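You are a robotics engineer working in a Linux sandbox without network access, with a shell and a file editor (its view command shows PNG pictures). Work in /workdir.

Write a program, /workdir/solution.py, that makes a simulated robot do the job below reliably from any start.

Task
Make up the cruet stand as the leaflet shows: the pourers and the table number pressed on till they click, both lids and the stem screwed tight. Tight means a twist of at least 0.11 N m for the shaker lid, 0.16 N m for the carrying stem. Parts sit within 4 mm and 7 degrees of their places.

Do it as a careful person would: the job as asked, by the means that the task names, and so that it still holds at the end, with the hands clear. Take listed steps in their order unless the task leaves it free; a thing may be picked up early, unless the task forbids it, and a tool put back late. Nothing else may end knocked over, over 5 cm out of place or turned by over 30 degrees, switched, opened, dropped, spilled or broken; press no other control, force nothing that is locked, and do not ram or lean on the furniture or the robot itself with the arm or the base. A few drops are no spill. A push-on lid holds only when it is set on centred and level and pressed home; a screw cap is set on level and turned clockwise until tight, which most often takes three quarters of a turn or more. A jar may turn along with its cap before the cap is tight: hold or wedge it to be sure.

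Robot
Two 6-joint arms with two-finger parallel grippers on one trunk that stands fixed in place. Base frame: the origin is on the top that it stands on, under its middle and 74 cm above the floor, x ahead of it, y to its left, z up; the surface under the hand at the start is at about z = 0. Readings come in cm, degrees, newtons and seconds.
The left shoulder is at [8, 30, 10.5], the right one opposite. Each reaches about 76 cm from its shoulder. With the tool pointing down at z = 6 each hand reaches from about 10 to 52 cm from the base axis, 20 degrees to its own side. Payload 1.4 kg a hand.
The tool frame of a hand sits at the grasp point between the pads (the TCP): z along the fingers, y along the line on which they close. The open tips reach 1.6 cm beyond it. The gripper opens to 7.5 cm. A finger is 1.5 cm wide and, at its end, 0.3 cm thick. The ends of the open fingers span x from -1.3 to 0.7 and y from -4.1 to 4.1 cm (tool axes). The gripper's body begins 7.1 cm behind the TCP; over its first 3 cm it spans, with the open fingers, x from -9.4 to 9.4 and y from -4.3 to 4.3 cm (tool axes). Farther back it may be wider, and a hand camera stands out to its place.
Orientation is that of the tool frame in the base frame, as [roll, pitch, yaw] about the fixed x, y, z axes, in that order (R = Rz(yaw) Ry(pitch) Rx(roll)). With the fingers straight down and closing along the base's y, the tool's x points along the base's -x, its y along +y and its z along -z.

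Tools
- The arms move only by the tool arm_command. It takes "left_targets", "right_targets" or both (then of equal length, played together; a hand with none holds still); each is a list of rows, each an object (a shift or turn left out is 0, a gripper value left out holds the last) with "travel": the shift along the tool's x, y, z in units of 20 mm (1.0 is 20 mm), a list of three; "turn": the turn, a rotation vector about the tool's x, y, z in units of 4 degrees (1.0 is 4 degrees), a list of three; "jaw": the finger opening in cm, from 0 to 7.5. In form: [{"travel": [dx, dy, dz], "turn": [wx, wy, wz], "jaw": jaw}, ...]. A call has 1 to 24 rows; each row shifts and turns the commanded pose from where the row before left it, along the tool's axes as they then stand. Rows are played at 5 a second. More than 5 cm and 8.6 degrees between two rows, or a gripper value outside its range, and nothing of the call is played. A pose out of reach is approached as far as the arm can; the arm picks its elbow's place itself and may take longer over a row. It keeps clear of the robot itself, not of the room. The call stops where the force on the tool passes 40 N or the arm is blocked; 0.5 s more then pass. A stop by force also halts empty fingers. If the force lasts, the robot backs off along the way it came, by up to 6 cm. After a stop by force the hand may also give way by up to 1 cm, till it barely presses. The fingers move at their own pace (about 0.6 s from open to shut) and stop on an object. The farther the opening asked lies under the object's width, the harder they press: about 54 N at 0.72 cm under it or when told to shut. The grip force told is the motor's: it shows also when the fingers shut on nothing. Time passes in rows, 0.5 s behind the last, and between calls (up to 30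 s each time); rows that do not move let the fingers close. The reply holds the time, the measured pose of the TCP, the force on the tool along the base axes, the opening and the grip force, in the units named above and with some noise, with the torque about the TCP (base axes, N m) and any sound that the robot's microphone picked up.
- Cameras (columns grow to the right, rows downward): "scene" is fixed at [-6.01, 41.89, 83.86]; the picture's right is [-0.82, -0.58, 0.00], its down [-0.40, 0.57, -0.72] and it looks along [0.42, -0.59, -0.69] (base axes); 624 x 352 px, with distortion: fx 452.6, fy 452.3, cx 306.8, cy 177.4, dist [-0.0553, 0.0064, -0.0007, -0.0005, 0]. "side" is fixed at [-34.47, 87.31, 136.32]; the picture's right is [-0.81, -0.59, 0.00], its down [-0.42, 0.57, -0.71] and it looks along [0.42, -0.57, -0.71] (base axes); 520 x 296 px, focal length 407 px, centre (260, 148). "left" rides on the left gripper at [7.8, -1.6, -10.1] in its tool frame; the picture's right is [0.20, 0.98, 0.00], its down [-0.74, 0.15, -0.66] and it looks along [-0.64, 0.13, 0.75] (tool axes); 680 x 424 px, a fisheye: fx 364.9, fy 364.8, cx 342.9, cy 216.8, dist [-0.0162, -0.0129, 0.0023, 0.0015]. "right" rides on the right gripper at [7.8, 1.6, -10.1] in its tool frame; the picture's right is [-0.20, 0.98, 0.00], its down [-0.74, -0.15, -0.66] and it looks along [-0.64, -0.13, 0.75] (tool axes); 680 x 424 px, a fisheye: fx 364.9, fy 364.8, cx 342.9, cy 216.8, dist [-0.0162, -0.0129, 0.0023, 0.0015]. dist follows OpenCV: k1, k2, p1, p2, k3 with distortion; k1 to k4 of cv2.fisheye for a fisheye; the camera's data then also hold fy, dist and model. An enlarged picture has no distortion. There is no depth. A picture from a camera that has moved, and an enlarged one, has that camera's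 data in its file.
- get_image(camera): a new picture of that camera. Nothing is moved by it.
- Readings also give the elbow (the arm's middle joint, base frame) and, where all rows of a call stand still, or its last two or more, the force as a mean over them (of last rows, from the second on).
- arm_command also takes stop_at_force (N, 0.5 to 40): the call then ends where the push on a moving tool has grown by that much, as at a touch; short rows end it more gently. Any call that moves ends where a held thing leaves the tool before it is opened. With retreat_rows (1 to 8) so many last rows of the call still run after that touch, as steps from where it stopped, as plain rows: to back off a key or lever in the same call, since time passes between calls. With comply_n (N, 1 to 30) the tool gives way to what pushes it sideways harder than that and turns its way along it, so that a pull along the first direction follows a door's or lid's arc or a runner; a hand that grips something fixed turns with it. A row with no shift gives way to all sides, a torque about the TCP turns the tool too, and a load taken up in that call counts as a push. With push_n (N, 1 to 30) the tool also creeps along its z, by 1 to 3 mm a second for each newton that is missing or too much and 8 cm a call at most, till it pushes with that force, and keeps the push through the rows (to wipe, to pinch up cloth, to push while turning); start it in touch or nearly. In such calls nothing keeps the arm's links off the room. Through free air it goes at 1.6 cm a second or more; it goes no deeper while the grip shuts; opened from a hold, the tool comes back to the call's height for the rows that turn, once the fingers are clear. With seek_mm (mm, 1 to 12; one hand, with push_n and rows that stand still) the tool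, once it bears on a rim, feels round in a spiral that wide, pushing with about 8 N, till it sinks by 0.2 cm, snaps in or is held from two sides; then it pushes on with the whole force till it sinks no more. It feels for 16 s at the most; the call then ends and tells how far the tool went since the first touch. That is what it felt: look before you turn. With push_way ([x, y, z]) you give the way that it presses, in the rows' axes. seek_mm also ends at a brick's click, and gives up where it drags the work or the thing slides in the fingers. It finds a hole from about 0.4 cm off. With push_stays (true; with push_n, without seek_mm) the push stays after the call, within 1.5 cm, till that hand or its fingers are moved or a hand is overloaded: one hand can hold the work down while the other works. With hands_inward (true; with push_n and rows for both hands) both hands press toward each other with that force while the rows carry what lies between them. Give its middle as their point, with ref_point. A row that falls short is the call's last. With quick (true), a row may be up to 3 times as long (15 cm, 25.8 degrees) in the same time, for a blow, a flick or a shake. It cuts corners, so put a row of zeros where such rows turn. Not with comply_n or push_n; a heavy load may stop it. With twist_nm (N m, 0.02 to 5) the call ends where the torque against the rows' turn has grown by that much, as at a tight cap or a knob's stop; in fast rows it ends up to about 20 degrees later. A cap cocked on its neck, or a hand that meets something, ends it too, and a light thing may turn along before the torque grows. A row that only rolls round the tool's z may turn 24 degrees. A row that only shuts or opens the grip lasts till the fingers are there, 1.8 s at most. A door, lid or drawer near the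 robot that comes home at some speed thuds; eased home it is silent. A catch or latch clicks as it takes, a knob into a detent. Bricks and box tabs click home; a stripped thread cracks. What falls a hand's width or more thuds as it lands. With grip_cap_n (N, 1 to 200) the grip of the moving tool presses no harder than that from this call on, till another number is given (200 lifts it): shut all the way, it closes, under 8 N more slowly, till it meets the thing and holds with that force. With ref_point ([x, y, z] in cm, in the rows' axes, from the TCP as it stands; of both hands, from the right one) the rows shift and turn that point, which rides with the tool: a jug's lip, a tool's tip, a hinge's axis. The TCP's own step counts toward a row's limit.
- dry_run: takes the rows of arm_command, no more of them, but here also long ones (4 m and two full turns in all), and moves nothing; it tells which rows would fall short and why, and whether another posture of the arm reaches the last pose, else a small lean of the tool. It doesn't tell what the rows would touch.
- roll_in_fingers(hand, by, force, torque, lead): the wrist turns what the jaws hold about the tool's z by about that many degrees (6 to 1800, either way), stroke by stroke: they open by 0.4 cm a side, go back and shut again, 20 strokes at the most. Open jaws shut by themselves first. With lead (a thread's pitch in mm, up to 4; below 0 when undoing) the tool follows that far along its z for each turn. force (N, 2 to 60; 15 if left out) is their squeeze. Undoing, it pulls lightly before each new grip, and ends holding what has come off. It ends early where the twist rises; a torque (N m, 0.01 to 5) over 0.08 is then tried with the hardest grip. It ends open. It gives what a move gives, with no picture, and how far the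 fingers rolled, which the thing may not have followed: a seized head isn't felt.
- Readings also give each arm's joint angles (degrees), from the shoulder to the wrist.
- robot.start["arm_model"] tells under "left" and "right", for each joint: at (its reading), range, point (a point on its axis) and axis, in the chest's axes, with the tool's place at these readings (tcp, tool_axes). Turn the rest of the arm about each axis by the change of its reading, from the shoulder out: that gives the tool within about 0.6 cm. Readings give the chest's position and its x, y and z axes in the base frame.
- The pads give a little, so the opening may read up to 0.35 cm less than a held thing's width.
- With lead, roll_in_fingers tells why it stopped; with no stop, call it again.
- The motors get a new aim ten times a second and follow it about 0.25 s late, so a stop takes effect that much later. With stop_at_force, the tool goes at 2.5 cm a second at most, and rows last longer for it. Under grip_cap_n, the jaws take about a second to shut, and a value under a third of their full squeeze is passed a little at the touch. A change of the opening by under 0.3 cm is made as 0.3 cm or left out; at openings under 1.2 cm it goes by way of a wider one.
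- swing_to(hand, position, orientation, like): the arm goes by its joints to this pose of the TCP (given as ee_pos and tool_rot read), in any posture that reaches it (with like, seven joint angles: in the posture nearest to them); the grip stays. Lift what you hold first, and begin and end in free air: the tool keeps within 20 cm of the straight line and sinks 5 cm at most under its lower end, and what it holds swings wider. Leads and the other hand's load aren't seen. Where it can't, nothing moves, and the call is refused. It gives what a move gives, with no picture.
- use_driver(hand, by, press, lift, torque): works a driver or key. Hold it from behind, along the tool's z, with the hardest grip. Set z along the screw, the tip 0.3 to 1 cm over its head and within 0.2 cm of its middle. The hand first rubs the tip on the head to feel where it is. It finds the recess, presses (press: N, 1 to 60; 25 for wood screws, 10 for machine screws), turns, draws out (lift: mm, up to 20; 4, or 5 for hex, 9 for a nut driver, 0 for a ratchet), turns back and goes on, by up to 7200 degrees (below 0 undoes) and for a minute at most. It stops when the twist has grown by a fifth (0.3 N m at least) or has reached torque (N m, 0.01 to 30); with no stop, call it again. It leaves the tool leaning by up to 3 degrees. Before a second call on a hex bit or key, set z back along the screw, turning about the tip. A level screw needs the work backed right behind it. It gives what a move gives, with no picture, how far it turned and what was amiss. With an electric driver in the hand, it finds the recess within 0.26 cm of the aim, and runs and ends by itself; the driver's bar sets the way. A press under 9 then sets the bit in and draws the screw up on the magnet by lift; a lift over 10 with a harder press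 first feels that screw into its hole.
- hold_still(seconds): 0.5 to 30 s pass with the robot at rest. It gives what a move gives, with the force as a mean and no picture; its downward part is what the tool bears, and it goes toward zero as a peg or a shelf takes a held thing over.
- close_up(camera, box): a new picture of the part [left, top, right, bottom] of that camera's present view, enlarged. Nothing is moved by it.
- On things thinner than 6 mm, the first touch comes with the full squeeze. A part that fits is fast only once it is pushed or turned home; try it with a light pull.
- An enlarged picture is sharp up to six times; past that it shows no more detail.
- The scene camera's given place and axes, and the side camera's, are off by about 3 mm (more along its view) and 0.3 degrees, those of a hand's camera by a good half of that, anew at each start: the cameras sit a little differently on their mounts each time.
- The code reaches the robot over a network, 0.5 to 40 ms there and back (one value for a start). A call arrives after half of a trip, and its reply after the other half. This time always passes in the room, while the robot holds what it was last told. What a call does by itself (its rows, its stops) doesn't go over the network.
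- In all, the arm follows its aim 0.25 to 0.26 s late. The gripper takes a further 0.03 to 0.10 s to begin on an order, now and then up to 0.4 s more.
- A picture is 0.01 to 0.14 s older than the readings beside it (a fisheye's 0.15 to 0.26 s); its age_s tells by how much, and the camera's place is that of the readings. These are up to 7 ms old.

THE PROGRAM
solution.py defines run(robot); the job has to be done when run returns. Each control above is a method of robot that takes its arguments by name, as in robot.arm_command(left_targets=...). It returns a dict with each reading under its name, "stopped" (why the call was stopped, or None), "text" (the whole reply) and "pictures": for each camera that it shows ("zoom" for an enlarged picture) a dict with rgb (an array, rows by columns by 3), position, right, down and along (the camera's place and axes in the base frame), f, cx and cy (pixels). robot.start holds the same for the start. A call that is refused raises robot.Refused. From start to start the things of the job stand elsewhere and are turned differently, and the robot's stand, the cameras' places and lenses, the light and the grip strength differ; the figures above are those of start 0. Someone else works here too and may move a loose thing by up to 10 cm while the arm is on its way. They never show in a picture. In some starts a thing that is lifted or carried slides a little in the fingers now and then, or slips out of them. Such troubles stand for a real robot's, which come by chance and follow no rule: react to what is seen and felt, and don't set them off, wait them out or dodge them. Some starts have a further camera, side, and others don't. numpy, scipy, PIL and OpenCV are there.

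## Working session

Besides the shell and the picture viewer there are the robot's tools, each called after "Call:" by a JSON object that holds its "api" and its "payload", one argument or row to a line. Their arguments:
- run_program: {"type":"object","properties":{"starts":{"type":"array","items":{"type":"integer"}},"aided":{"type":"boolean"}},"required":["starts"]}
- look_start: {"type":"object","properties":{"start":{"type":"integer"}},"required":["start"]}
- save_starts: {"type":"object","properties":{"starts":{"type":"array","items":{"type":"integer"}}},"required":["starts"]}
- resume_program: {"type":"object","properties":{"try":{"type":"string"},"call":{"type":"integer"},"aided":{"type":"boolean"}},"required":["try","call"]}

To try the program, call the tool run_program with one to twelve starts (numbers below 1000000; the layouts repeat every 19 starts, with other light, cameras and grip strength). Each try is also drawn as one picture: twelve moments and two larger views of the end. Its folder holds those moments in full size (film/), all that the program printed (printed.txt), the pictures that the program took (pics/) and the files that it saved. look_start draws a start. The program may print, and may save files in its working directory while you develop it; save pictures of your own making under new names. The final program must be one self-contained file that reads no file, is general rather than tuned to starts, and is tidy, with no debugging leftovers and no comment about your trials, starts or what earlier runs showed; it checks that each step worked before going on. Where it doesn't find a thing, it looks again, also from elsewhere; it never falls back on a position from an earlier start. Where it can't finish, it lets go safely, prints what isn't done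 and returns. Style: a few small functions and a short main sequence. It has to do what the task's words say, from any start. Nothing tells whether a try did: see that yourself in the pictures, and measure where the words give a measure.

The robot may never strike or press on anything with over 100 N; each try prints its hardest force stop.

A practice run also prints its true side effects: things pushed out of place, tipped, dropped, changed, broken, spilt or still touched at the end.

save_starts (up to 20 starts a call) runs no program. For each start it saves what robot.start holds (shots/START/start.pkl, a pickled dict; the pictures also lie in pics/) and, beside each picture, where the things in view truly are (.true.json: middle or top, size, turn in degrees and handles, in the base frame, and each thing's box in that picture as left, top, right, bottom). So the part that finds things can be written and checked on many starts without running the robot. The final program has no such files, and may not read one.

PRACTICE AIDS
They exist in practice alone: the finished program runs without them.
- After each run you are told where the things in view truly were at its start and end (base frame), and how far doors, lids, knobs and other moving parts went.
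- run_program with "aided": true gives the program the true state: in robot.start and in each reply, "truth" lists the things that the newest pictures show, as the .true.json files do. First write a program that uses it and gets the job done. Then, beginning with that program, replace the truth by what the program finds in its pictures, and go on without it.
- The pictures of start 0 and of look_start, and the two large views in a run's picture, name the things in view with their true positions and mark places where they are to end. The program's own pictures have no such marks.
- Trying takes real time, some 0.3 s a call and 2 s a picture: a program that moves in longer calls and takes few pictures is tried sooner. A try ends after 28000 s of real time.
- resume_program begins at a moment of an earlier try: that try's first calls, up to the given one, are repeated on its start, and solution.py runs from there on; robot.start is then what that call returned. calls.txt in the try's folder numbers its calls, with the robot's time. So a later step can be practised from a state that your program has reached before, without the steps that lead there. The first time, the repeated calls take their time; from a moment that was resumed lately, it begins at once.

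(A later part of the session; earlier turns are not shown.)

```bash
cd /workdir; sed -n 1400,1670p tmp/final_v9.py; cat src/x3.py; cat src/dbg.py
```

```text
    """Take hold of a part, and lift it unless it already is where it is to be fastened."""
    arm, planned = plan.arm, part.T
    there = plan.seat.press and seated(part, plan.seat, 2.5)
    like = plan.place if there else plan.pick
    arm.grip(opening(part))
    travel(room, arm, coming(like, [5])[0], short=6)
    confirm(room, arm, part)
    if length(part.T[:3, 3] - planned[:3, 3]) > 1.5:
        raise Trouble(f'the {part.name} has moved')
    close_on(room, plan, part, like)
    if there:
        return
    if part.shape is POURER and not lying(part.T) and arm.jaw > COLLAR_GRIPPED:
        arm.grip(opening(part))
        shut(arm, part, shift(z=.25) @ arm.T)
    lift(room, arm, part)


def align(room, plan, part):
    """Hold a part just over its seat, watched by the other hand."""
    arm, helper, seat = plan.arm, room.other(plan.arm), plan.seat

    def aim(height):
        return nearest(part, seat_pose(seat, seat.depth + height), inv(part.local), plan.place)

    travel(room, arm, aim(2.5), short=5)
    if seat.on is room.table:
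        return travel(room, arm, aim(1))
    mouth = seat_pose(seat, seat.depth)
    busy = [aim(1), *turned(aim(0), mouth, np.linspace(0, plan.sweep, 4))]
    with suppress(Trouble):
        travel(room, helper, viewpoint(room, helper, mouth[:3, 3] + Z, busy), may_ask=False)
    room.look(helper.camera)
    confirm(room, arm, seat.on, mouth[:3, 3])
    travel(room, arm, aim(2.5))
    confirm(room, arm, part, mouth[:3, 3] + 2 * Z)
    for _ in range(4):
        arm.settle(aim(.7), -Z)
        shares = watch(room, part, pictures(room, arm, mouth[:3, 3] + Z))
        if max(shares) < .3 or min(shares) < .12:
            confirm(room, arm, part, mouth[:3, 3] + Z)
        off = inv(seat_pose(seat, seat.depth)) @ part.T
        if length(off[:2, 3]) < .08 and tilt(off) < 1.5 and length(change(arm.T, aim(.7))[:3]) < 2.5:
            break


def turned(tool, axis, angle):
    """A tool's pose after a clockwise turn about the plumb line through a pose."""
    return shift(*axis[:3, 3]) @ spin(Z, -angle) @ shift(*-axis[:3, 3]) @ tool


def set_down(arm, part, seat):
    """Lower a part into its seat till it bears."""
    def height():
        return part.T[2, 3] - seat_pose(seat)[2, 3]

    arm.heard = ''
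    arm.line(shift(z=-height()) @ arm.T, pace=.3, press=0)
    arm.line(arm.T, pivot=part.T, press=4)
    if seat.depth and not -.45 < height() < seat.depth / 2 + .27:
        arm.line(arm.T, press=0)
        arm.line(shift(z=seat.depth + 1.5 - height()) @ arm.T)
        arm.drift(0, .5)
        raise Trouble(f'the {part.name} did not go into its place')
    arm.held = None
    part.attach(seat.on)
    part.loosen((1.5, 1.5, 0), .15)
    if seat.press:
        part.constrain(seat.on, lambda T: np.r_[T[:2, 3] - seat.local[:2, 3], T[:2, 2]], (.08, .08, .03, .03))


def let_go(arm, part):
    arm.line(arm.T, press=0)
    arm.grip(opening(part))
    arm.line(coming(arm.T, [5])[0], pace=1)


# ---------------------------------------------------------------- fastening

def click(plan, part):
    """Press a part on, harder and harder, till it is heard to click."""
    arm = plan.arm
    for force in range(8, 37, 4):
        if 'snap' not in arm.heard:
            arm.line(arm.T, pivot=part.T, press=force)
    if 'snap' not in arm.heard:
        raise Trouble(f'the {part.name} did not click')


def stroke(plan, part, angle):
    """Turn a part under a light press. Tells whether the twist stopped the hand."""
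    arm = plan.arm
    arm.line(arm.T, pivot=part.T, press=10)
    stopped = arm.line(turned(arm.T, part.T, angle), turn=angle / 18, pivot=part.T, press=10, twist_nm=.3)
    return 'torque' in (stopped or '')


def wedged_stroke(plan, part):
    """Turn a lid while its shaker is jammed against the floor and the side of its ring. Gives the mean twist.
    The push to the side eases off when the hand goes along with it, for then the shaker is tipping."""
    arm, seat, twists = plan.arm, plan.seat, []
    start, centre = arm.T, middle(part.shape, part.T)
    inwards = unit((seat.on.parent.T[:3, 3] - centre) * [1, 1, 0])
    for angle in 0, *[plan.sweep / 4] * 4:
        tipped = (apply(arm.T @ inv(start), centre) - centre) @ inwards
        way = np.interp(tipped, [.2, .7], [.27, 0]) * inwards - Z
        arm.line(turned(arm.T, part.T, angle), pivot=part.T, press=seat.press, way=way)
        twists.append(arm.reply[arm.name + '_moment'][2])
    return np.mean(twists[1:])


def regrip(room, plan, part):
    """Open the fingers, turn them back round a part and shut them again."""
    arm = plan.arm
    arm.line(arm.T, press=0)
    arm.grip(part.shape.grip.width + 1.2)
    back = heading((grasp_on(part, plan, plan.place) @ inv(arm.T))[:3, 0])
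    arm.line(turned(arm.T, part.T, -back), turn=7.5, pivot=part.T)
    part.loosen(0, (0, 0, .05))
    if part.shape is LID:
        part.parent.loosen(0, (.08, .08, 0))
    room.look(arm.camera)
    shut(arm, part, grasp_on(part, plan, plan.place))


def screw(room, plan, part):
    """Turn a part clockwise, stroke by stroke, till it has met the seat's twist again and again."""
    met = 0
    for gone in range(0, plan.seat.thread + 720, plan.sweep):
        if part.shape is not LID:
            met = (met + .5) * stroke(plan, part, 30 if met else plan.sweep)
        elif gone + plan.sweep > plan.seat.thread - 40:
            met += min(plan.sweep, 45) / 75 * (wedged_stroke(plan, part) > plan.seat.twist)
        else:
            stroke(plan, part, plan.sweep)
        if met >= 1:
            return
        regrip(room, plan, part)
    raise Trouble(f'the {part.name} did not get tight')


# ---------------------------------------------------------------- the job

def steps(things):
    """The parts and their seats, in the leaflet's order."""
    stand, stem = things['stand'], things['stem']

    def in_ring(colour):
        return Seat(stand, shift(*RINGS[colour][:2], .9), 1.6)

    yield stem, Seat(stand, shift(*STUD, 1.45), 1.15, press=12, twist=.3, thread=1450)
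    yield things['oil cruet'], in_ring('yellow')
    yield things['vinegar cruet'], in_ring('red')
    for pourer, below in ('first pourer', 'oil cruet'), ('second pourer', 'vinegar cruet'):
        yield things[pourer], Seat(things[below], shift(z=9.15), 1.45, press=24)
    yield things['salt shaker'], in_ring('white')
    yield things['pepper shaker'], in_ring('black')
    for lid, below in ('first lid', 'salt shaker'), ('second lid', 'pepper shaker'):
        yield things[lid], Seat(things[below], shift(z=4.95), 1.1, press=27, twist=.11, thread=540)
    yield things['toothpick holder'], in_ring('green')
    yield things['table number'], Seat(stem, shift(z=13.1), 1.2, press=24)


def attempt(room, plan, part):
    """Bring a part that is in the fingers to its seat, fasten it and let go. Tells whether it sits there."""
    arm, seat = plan.arm, plan.seat
    if arm.held:
        align(room, plan, part)
        set_down(arm, part, seat)
    try:
        if seat.twist:
            screw(room, plan, part)
        elif seat.press:
            click(plan, part)
    finally:
        if arm.jaw < part.shape.grip.width + .5:
            let_go(arm, part)
    if not seat.press:
        part.loosen((1, 1, 0), .15)
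        confirm(room, arm, part)
    return seated(part, seat, 2) if seat.twist else bool(seat.press) or seated(part, seat)


def take_stock(room, part):
    """Look for whatever has gone missing, and for a part that has not shown yet."""
    for thing in sorted(room.things, key=lambda thing: len(thing.chain())):
        if thing.misses > 1 and (thing.shape.grip or thing.shape is STAND) and thing.parent not in room.arms:
            find_again(room, thing)
    if part not in room.things:
        find_again(room, part)
    if part not in room.things:
        raise Trouble('it was not found')


def mount(room, part, seat, later=()):
    """Get a part fast on its seat, trying again after whatever goes wrong. Gives the reason if it can't be done.
    If its turn only comes later, it is at most moved to a handier place."""
    plan, reason = None, 'it does not stay in its place'
    for arm in room.arms:
        arm.shy, arm.mishaps = 0, []
    for _ in range(3 if later else 9):
        try:
            take_stock(room, part)
            if not (plan and plan.arm.held):
                if tilt(part.T) > 45:
                    inspect(room, part)
                plan = plan_move(room, part, seat, later)
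                if later and (plan.seat.on is not room.table or plan.cost > 70):
                    return None
                fetch(room, plan, part)
            if attempt(room, plan, part) and plan.seat is seat:
                return part.put(seat.on, seat.local, .2, (.02, .02, .03) if seat.press else (.09, .09, .02))
            if later:
                return None
        except (Trouble, room.robot.Refused) as trouble:
            reason = str(trouble)
            for arm in room.arms:
                arm.mishaps.append(arm.T)
    if plan and plan.arm.held:
        put_back(room, plan, part)
    return reason


def put_back(room, plan, part):
    """Lay a part that is still in the fingers down where it was taken from."""
    for _ in range(3):
        if plan.arm.held:
            with suppress(Trouble, room.robot.Refused):
                attempt(room, plan._replace(place=plan.pick, seat=Seat(room.table, plan.pick @ part.local)), part)


def lay_out(room, things):
    """While the stand is bare, move the parts that lie where they could hardly be taken later."""
    future = {name: copy(thing) for name, thing in things.items()}
    for part, seat in steps(future):
        if tilt(part.T) > 45:
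            mount(room, things[part.name], seat, list(future.values()))
        part.parent, part.local = seat.on, seat.local


def make_up(room):
    """Do the leaflet's steps, and tell of each that can't be done."""
    things = survey(room)
    lay_out(room, things)
    for part, seat in steps(things):
        if any(arm.held for arm in room.arms):
            reason = 'a hand is not free'
        elif things['stand'] not in seat.on.chain():
            reason = f'the {seat.on.name} is not on the stand'
        else:
            reason = mount(room, part, seat)
        if reason:
            print(f'Not done: the {part.name} ({reason})')


def run(robot):
    room = Room(robot)
    try:
        make_up(room)
    except (Trouble, robot.Refused) as trouble:
        print(f'Not done: the whole cruet stand ({trouble})')
    for arm in room.arms:
        with suppress(Trouble, robot.Refused):
            travel(room, arm, arm.home)


_run = run
def run(robot):
    seed = int(abs(sum(robot.start['left_ee_pos']) + sum(robot.start['right_force'])) * 1000)
    DBG.rng = np.random.default_rng(seed)
    groups = [['stem', 'second lid'], ['oil cruet', 'table number'], ['first pourer', 'toothpick holder'], ['salt shaker', 'second pourer'], ['pepper shaker', 'first lid'], ['vinegar cruet', 'table number']]
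    DBG.drops = [g[i] for i, g in enumerate([groups[DBG.rng.integers(6)], groups[DBG.rng.integers(6)]])]
    DBG.log('DROPS', DBG.drops)
    _run(robot)
import builtins, pickle, time
np.set_printoptions(precision=2, suppress=True, linewidth=200)
class DBG:
    truth = []; n = 0; keep = True; dump = False; last = {}; t = 0; calls = 0; pics = []
    NAMES = {'stand': 'cruet stand base', 'oil': 'small oil cruet', 'vinegar': 'small vinegar cruet', 'salt': 'glazed salt shaker', 'pepper': 'glazed pepper shaker',
             'holder': 'toothpick holder', 'pourer': 'cruet pourer', 'lid': 'shaker lid', 'stem': 'carrying stem', 'number': 'table number', 'tray': 'cruet tray'}
    @staticmethod
    def log(*a):
        with open('log.txt', 'a') as f: builtins.print(f'[{DBG.calls}|{DBG.t:.0f}]', *a, file=f)
    @staticmethod
    def true(body):
        key = next((k for k in DBG.NAMES if k in body.name.split(' ')), None)
        c = [t for t in DBG.truth if key and t['name'] == DBG.NAMES[key] and 'size' in t]
        if not c: return None
        return min(c, key=lambda t: length(apply(body.T, [0, 0, t['size'][2] / 2]) - t['centre']))
    @staticmethod
    def err(body):
        t = DBG.true(body)
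        return '' if t is None else '%s tilt %.0f/%s' % (np.round(apply(body.T, [0, 0, t['size'][2] / 2]) - t['centre'], 2), tilt(body.T), t['tilt'])
    @staticmethod
    def looked(room, camera, p, bodies, found, seen, u):
        DBG.n += 1
        DBG.log('look', DBG.n, camera.name, '|u|=%.1f' % length(u), ' '.join('%s:%.2f/%d' % (b.name.replace(' ', '_') or 'f', f, s) for b, f, s in zip(bodies, found, seen) if s > 3))
        if DBG.keep:
            b, placed, others, balls = room.stage(camera, p)
            R = p.render(placed + others, balls)
            if DBG.dump: pickle.dump(({**p.__dict__, 'rgb': p.rgb.astype(np.uint8), 'tints': None}, [(x.name, T) for x, (_, T) in zip(b, placed)], [T for _, T in others], balls), open('d%03d.pkl' % DBG.n, 'wb'))
            im = (255 * (p.rgb[:, :, ::-1] / 255) ** .7).astype(np.uint8).copy()
            for m, T in placed:
                for x in p.outline(m, T, R)[1]: cv2.circle(im, tuple(np.rint(x * 16).astype(int).tolist()), 11, (255, 255, 0), -1, cv2.LINE_AA, 4)
            cv2.imwrite('v%03d_%s.jpg' % (DBG.n, camera.name), im, [1, 88])
    @staticmethod
    def located(thing, q, T):
        b = copy(thing); b.parent, b.local = None, T
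        others = [a for a, B in DBG.best if length(middle(thing.shape, B) - middle(thing.shape, T)) > 3]
        t = DBG.true(b)
        DBG.log('located', thing.name, '%.2f/%.2f' % (q, max(others + [0])), DBG.err(b) or T[:3, 3], 'axis %.0f' % heading(T[:3, 2]) if tilt(T) > 45 else 'yaw %.0f' % heading(T[:3, 0]), t and t['yaw'])
    @staticmethod
    def show(tag, arm, *parts):
        DBG.log('  ##', tag, arm.reply[arm.name+'_force'], arm.reply[arm.name+'_moment'], 'z %.2f' % arm.given[2,3], arm.jaw, *['%s %d %d |' % (t['centre'], t['yaw'], t['tilt']) for p in parts if (t := DBG.true(p))], DBG.err(parts[0]))
    @staticmethod
    def save(room, thing, views, area):
        for v in views:
            if not hasattr(v.picture, 'id'):
                v.picture.id = DBG.saved = getattr(DBG, 'saved', 0) + 1
                pickle.dump(({**v.picture.__dict__, 'rgb': v.picture.rgb.astype(np.uint8), 'tints': None, 'hues': None}, v.back, [(0 if m is PALM else 1 if m is FINGERS[1].mesh else -1, T) for m, T in v.hands], v.balls), open('p%03d.pkl' % DBG.saved, 'wb'))
        with open('spots.pkl', 'ab') as f: pickle.dump((thing.name, [v.picture.id for v in views], area, [(t.name, t.T) for t in room.things], DBG.truth), f)
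    @staticmethod
    def trouble(room, trouble):
        DBG.log('TROUBLE', trouble)
        with open('troubles.pkl', 'ab') as f: pickle.dump((DBG.calls, str(trouble), [(t.name, t.T, t.parent.name) for t in room.things], [(a.q, a.jaw) for a in room.arms], DBG.truth), f)
    @staticmethod
    def noway(room, arm, goal):
        ends = np.array([arm.q, inverse(arm.base, goal)]); g = gaps(arm, ends, arm.jaw, room.things, room.other(arm).bulk())
        names = ['table', 'foot'] + [t.name for t in room.things if t is not arm.held] + ['other', 'self']
        DBG.log('  NOWAY', arm.name, *ends.round(), [[(n, round(x, 1)) for n, x in zip(names, r.tolist()) if x < 2.5] for r in g])
        with open('noway.pkl', 'ab') as f: pickle.dump((DBG.calls, arm.name, goal, [(t.name, t.T, t.parent.name) for t in room.things], [(a.q, a.jaw, a.shy, a.held and a.held.name) for a in room.arms]), f)
    @staticmethod
    def final(room):
        things = DBG.things
        room.snap(room.scene, things['stand'].T[:3, 3] + 6 * Z, 16)
        for camera in room.cameras: room.snap(camera)
        S = DBG.true(things['stand'])
        if S: DBG.log('FINAL', S['centre'], S['yaw'], *['\n   %s %s' % (p.name, (t := DBG.true(p)) and (apply(inv(shift(*S['centre'][:2]) @ spin(Z, S['yaw'] + 90)), t['centre']).round(1), t['yaw'] - S['yaw'], t['tilt'])) for p, _ in steps(things)])
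    drops = []; room = None
    @staticmethod
    def inject(f, k, kw):
        for arm in DBG.room.arms if DBG.room and k == 'arm_command' else ():
            key = arm.name + '_targets'
            if arm.held and arm.held.name in DBG.drops and len(kw.get(key, ())) >= 6 and len(kw) == 1 and DBG.rng.random() < .6:
                DBG.drops.remove(arm.held.name)
                f(**{key: kw[key][:DBG.rng.integers(2, len(kw[key]))]})
                f(**{key: [dict(jaw=min(arm.jaw + .8, 7.5)), {}]})
                r = dict(f(**{key: [dict(jaw=0.)]})); r['stopped'] = 'the held thing has left the tool'
                DBG.log('DROPPED', arm.held.name, r[arm.name + '_ee_pos'], r[arm.name + '_grip_width'], r.get('heard'))
                return r
    @staticmethod
    def wrap(robot):
        class W:
            def __getattr__(s, k):
                f = getattr(robot, k)
                if not callable(f) or k == 'Refused': return f
                def g(**kw):
                    r = DBG.inject(f, k, kw) or f(**kw); DBG.calls += 1
                    if r.get('truth'):
                        names = {t['name'] for t in r['truth']}
                        DBG.truth = r['truth'] + [t for t in DBG.truth if t['name'] not in names or (t['name'] in ('cruet tray', 'cruet pourer', 'shaker lid') and sum(u['name'] == t['name'] for u in r['truth']) < 2 and all(length(np.subtract(t['centre'], u['centre'])) > 2.5 for u in r['truth'] if u['name'] == t['name']))][:14]
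                    DBG.t = r.get('time', DBG.t)
                    if k not in ('get_image', 'close_up'):
                        extra = {a: v for a, v in r.items() if not a.startswith(('left_', 'right_', 'chest')) and a not in ('text', 'truth', 'pictures', 'time') and v is not None and 'joints allow' not in a and not a.startswith(('stops so', 'stopped in'))}
                        opts = {a: v for a, v in kw.items() if not a.endswith('targets') and a != 'push_way'}
                        if extra or set(opts) - {'grip_cap_n'}:
                            h = 'left' if 'left_targets' in kw else 'right'
                            DBG.log('  call', h[0], opts, 'pos', r.get(h + '_ee_pos'), 'F', r.get(h + '_force'), 'M', r.get(h + '_moment'), extra)
                    return r
                return g
        DBG.truth = robot.start.get('truth', [])
        return W()
```

```bash
cd /workdir/runs; cat ../tmp/sum.sh; for s in 145 147 149; do echo == $s; grep -E "DROP|TROUBLE|located|plan|NOWAY|Not done" 026_start$s/log.txt | tail -n +17 | cut -c1-190; done
```

```text
#!/bin/bash
for d in "$@"; do echo "== $d"; grep -E 'PLAN|TROUBLE' $d/log.txt | sed -E 's/\[([0-9]+)\|[0-9]+\]/\1/; s/ +\[.*//; s/PLAN //; s/TROUBLE/!!/; s/ (stand|oil cruet|vinegar cruet|salt shaker|pepper shaker|stem) *$/ >/; s/first /1/; s/second /2/; s/toothpick |table | cruet| shaker|the //g; s/right /r/; s/left /l/; s/did not go into its place/nogo/; s/is not where it was/missing/; s/ 0 >/>/' | awk '{t=$0; sub(/^[0-9]+ /,"",t); if(t==p){printf "+"}else{printf "; %s", $0}; p=t} END {print ""}' | cut -c1-1100; done
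== 145
[31|89] located stem 0.53/0.24 [-0.31 -0.11 -0.05] tilt 0/0 yaw 0 -85.0
[37|123] located second pourer 0.50/0.00 [-0.45  0.14 -0.05] tilt 90/90 axis 60 -120.0
[68|177] located table number 0.68/0.00 [-0.66 -0.43  0.  ] tilt 105/105 axis -45 46.0
[83|201] DROPPED table number [45.54, -35.41, 7.08] 0.0 None
[84|206] TROUBLE the table number is not where it was
[87|206] located table number 0.61/0.00 [-0.48 -0.52 -0.2 ] tilt 105/93 axis -15 69.0
[91|212] located table number 0.63/0.00 [-0.91 -0.42 -0.2 ] tilt 105/93 axis -30 69.0
[281|544] DROPPED vinegar cruet [47.57, -0.31, 7.95] 4.52 None
[382|687] located second pourer 0.55/0.00 [-1.09 -0.18  0.05] tilt 90/90 axis 90 180.0
[908|1452] located table number 0.09/0.07 [-11.48  12.1    2.3 ] tilt 0/93 yaw -120 69.0
[917|1470] located table number 0.55/0.00 [-1.31 -0.81 -0.2 ] tilt 105/93 axis -15 69.0
[920|1470] TROUBLE no way to take the table number
[923|1470] located table number 0.47/0.00 [-1.28 -0.63 -0.2 ] tilt 105/93 axis -15 69.0
[926|1470] TROUBLE no way to take the table number
[929|1470] located table number 0.45/0.00 [-1.4  -0.68 -0.2 ] tilt 105/93 axis -15 69.0
[938|1508] located table number 0.57/0.00 [-1.36 -0.62 -0.2 ] tilt 105/93 axis -15 69.0
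[941|1508] TROUBLE no way to take the table number
[944|1508] located table number 0.48/0.00 [-1.64 -0.62 -0.2 ] tilt 105/93 axis -15 69.0
[947|1508] TROUBLE no way to take the table number
[950|1508] located table number 0.47/0.00 [-1.61 -0.76 -0.2 ] tilt 105/93 axis -15 69.0
[953|1508] TROUBLE no way to take the table number
[956|1508] located table number 0.48/0.00 [-1.14 -0.76 -0.2 ] tilt 105/93 axis -15 69.0
[959|1508] TROUBLE no way to take the table number
[962|1508] located table number 0.48/0.00 [-1.35 -0.76 -0.2 ] tilt 105/93 axis -15 69.0
[965|1508] TROUBLE no way to take the table number
[968|1508] located table number 0.47/0.00 [-1.53 -0.74 -0.2 ] tilt 105/93 axis -15 69.0
[971|1508] TROUBLE no way to take the table number
[974|1508] located table number 0.47/0.00 [-1.27 -0.64 -0.2 ] tilt 105/93 axis -15 69.0
[977|1508] TROUBLE no way to take the table number
== 147
[31|86] located second lid 0.58/0.00 [ 0.63  0.07 -0.05] tilt 0/0 yaw 0 -90.0
[36|98] located second pourer 0.53/0.00 [ 0.09  0.06 -0.05] tilt 90/90 axis -45 139.0
[66|158] located table number 0.85/0.00 [0.66 0.41 0.  ] tilt 105/105 axis 165 -106.0
[79|178] DROPPED table number [45.49, -25.34, 2.29] 4.26 None
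[393|652] located second pourer 0.46/0.20 [-0.    0.52 -0.05] tilt 90/90 axis -120 150.0
[443|729] TROUBLE the second pourer did not go into its place
[472|757] TROUBLE the second pourer did not go into its place
[497|781] TROUBLE the second pourer did not go into its place
[526|808] TROUBLE the second pourer did not go into its place
[579|875] DROPPED salt shaker [29.3, -23.84, 16.46] 0.0 None
[580|881] TROUBLE the salt shaker is not where it was
[583|881] located salt shaker 0.57/0.29 [-0.13  2.18  1.1 ] tilt 0/90 yaw 0 16.0
[635|948] TROUBLE the salt shaker is not where it was
[638|948] located salt shaker 0.20/0.19 [ 5.12  4.54 -2.3 ] tilt 90/57 axis 0 62.0
[649|972] located salt shaker 0.20/0.18 [ 0.59  4.82 -1.2 ] tilt 0/57 yaw 0 62.0
[659|994] located salt shaker 0.22/0.18 [19.36  8.65 -1.2 ] tilt 0/57 yaw 0 62.0
[669|1032] TROUBLE the salt shaker is not where it was
[672|1032] located salt shaker 0.24/0.22 [-4.59 -5.4  -1.2 ] tilt 0/57 yaw 0 62.0
[681|1051] located salt shaker 0.20/0.18 [ 3.68 -7.77 -1.9 ] tilt 90/57 axis 30 62.0
[691|1073] located salt shaker 0.24/0.19 [18.89  6.08 -1.2 ] tilt 0/57 yaw 0 62.0
[708|1118] TROUBLE the salt shaker is not where it was
[711|1118] located salt shaker 0.22/0.15 [19.18  7.41 -1.2 ] tilt 0/57 yaw 0 62.0
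[720|1137] located salt shaker 0.21/0.20 [19.1   7.03 -1.2 ] tilt 0/57 yaw 0 62.0
[730|1159] located salt shaker 0.23/0.18 [19.36  6.82 -1.2 ] tilt 0/57 yaw 0 62.0
[735|1190] TROUBLE the salt shaker has moved
[735|1190] TROUBLE no way to take the salt shaker
[735|1190] TROUBLE no way to take the salt shaker
[735|1190] TROUBLE no way to take the salt shaker
[735|1190] TROUBLE no way to take the salt shaker
[970|1546] located table number 0.80/0.00 [0.32 0.46 0.  ] tilt 105/105 axis -180 -92.0
[1005|1599] TROUBLE the table number did not go into its place
== 149
[31|93] located second lid 0.51/0.00 [ 1.27 -0.41 -0.05] tilt 0/0 yaw 0 -84.0
[37|108] located second pourer 0.42/0.00 [ 0.75 -0.2  -0.05] tilt 90/90 axis -180 -5.0
[46|124] located second pourer 0.51/0.24 [ 0.49 -0.1  -0.05] tilt 90/90 axis -180 -5.0
[62|166] DROPPED second pourer [30.39, -5.64, 9.13] 0.0 None
[63|174] TROUBLE the second pourer is not where it was
[66|174] located second pourer 0.39/0.00 [ 2.22 -0.43 -0.05] tilt 90/90 axis 15 71.0
[75|188] located second pourer 0.55/0.00 [ 0.22 -0.21 -0.05] tilt 90/90 axis 165 71.0
[80|202] located second pourer 0.48/0.14 [ 0.39 -0.16 -0.05] tilt 90/90 axis 165 71.0
[88|212] located table number 0.81/0.00 [ 0.54 -0.18  0.  ] tilt 105/105 axis -105 -18.0
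[151|307] TROUBLE the stem did not go into its place
[388|682] DROPPED first pourer [36.44, 30.78, 6.56] 0.46 None
[389|686] TROUBLE the first pourer is not where it was
[392|686] located first pourer 0.44/0.19 [ 2.04 -0.45 -1.95] tilt 90/19 axis -30 -77.0
[401|703] located first pourer 0.25/0.22 [ 12.32  -9.6  -16.05] tilt 90/21 axis -30 -16.0
[410|725] located first pourer 0.32/0.21 [ 28.61 -11.36   0.35] tilt 90/90 axis -165 71.0
[415|752] located first pourer 0.31/0.18 [ 28.54 -12.03  -0.05] tilt 90/90 axis -180 71.0
[424|769] located first pourer 0.30/0.14 [ 28.39 -11.46  -0.05] tilt 90/90 axis -165 71.0
[434|790] located first pourer 0.30/0.26 [ 28.61 -11.47   0.35] tilt 90/90 axis -165 71.0
[437|790] TROUBLE no way to take the first pourer
[440|790] located first pourer 0.22/0.14 [ 28.43 -11.88  -0.05] tilt 90/90 axis -135 71.0
[449|833] located first pourer 0.27/0.15 [ 28.52 -11.9   -0.05] tilt 90/90 axis -150 71.0
[459|854] located first pourer 0.30/0.27 [ 28.61 -11.84   0.35] tilt 90/90 axis -165 71.0
[462|854] TROUBLE no way to take the first pourer
[465|854] located first pourer 0.25/0.16 [ 28.6  -12.58   0.35] tilt 90/90 axis -135 71.0
[474|901] located first pourer 0.28/0.15 [ 28.45 -11.52  -0.05] tilt 90/90 axis -150 71.0
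[484|921] located first pourer 0.31/0.27 [ 28.61 -11.84   0.35] tilt 90/90 axis -165 71.0
[487|921] TROUBLE no way to take the first pourer
[490|921] located first pourer 0.25/0.14 [ 28.58 -12.61   0.35] tilt 90/90 axis -135 71.0
[499|966] located first pourer 0.27/0.14 [ 28.43 -11.42  -0.05] tilt 90/90 axis -165 71.0
[509|987] located first pourer 0.30/0.27 [ 28.62 -12.82   0.35] tilt 90/90 axis -135 71.0
[512|987] TROUBLE no way to take the first pourer
[515|987] located first pourer 0.23/0.15 [ 28.47 -11.39  -0.05] tilt 90/90 axis 135 71.0
[524|1033] located first pourer 0.27/0.16 [ 28.44 -12.05  -0.05] tilt 90/90 axis -150 71.0
[534|1053] located first pourer 0.31/0.26 [ 28.61 -11.85   0.35] tilt 90/90 axis -165 71.0
[537|1053] TROUBLE no way to take the first pourer
[540|1053] located first pourer 0.23/0.14 [ 28.49 -12.63   0.35] tilt 90/90 axis -135 71.0
[549|1097] located first pourer 0.29/0.16 [ 28.58 -11.92   0.35] tilt 90/90 axis -165 71.0
[559|1119] located first pourer 0.30/0.28 [ 28.62 -12.83   0.35] tilt 90/90 axis -135 71.0
[562|1119] TROUBLE no way to take the first pourer
[565|1119] located first pourer 0.24/0.14 [ 28.46 -12.03   0.35] tilt 90/90 axis -135 71.0
[574|1163] located first pourer 0.27/0.09 [ 28.43 -11.93   0.35] tilt 90/90 axis -165 71.0
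[584|1181] located first pourer 0.31/0.27 [ 28.61 -11.86   0.35] tilt 90/90 axis -165 71.0
[587|1181] TROUBLE no way to take the first pourer
[590|1181] located first pourer 0.23/0.16 [ 28.4  -12.94   0.35] tilt 90/90 axis -120 71.0
[599|1225] located first pourer 0.29/0.17 [ 28.49 -11.74   0.35] tilt 90/90 axis -165 71.0
[609|1245] located first pourer 0.31/0.28 [ 28.61 -12.1    0.35] tilt 90/90 axis -165 71.0
[612|1245] TROUBLE no way to take the first pourer
[617|1281] located second pourer 0.42/0.00 [ 0.36 -0.16 -0.05] tilt 90/90 axis 165 71.0
[626|1296] located second pourer 0.54/0.00 [ 0.3  -0.07 -0.05] tilt 90/90 axis 165 71.0
[708|1408] located toothpick holder 0.40/0.00 [ 0.67 -0.25 -0.  ] tilt 0/0 yaw 0 -91.0
[717|1425] located toothpick holder 0.68/0.00 [ 0.41  0.23 -0.  ] tilt 0/0 yaw 0 -91.0
[1028|1903] located table number 0.76/0.00 [0.05 0.01 0.  ] tilt 105/105 axis -150 -59.0
```

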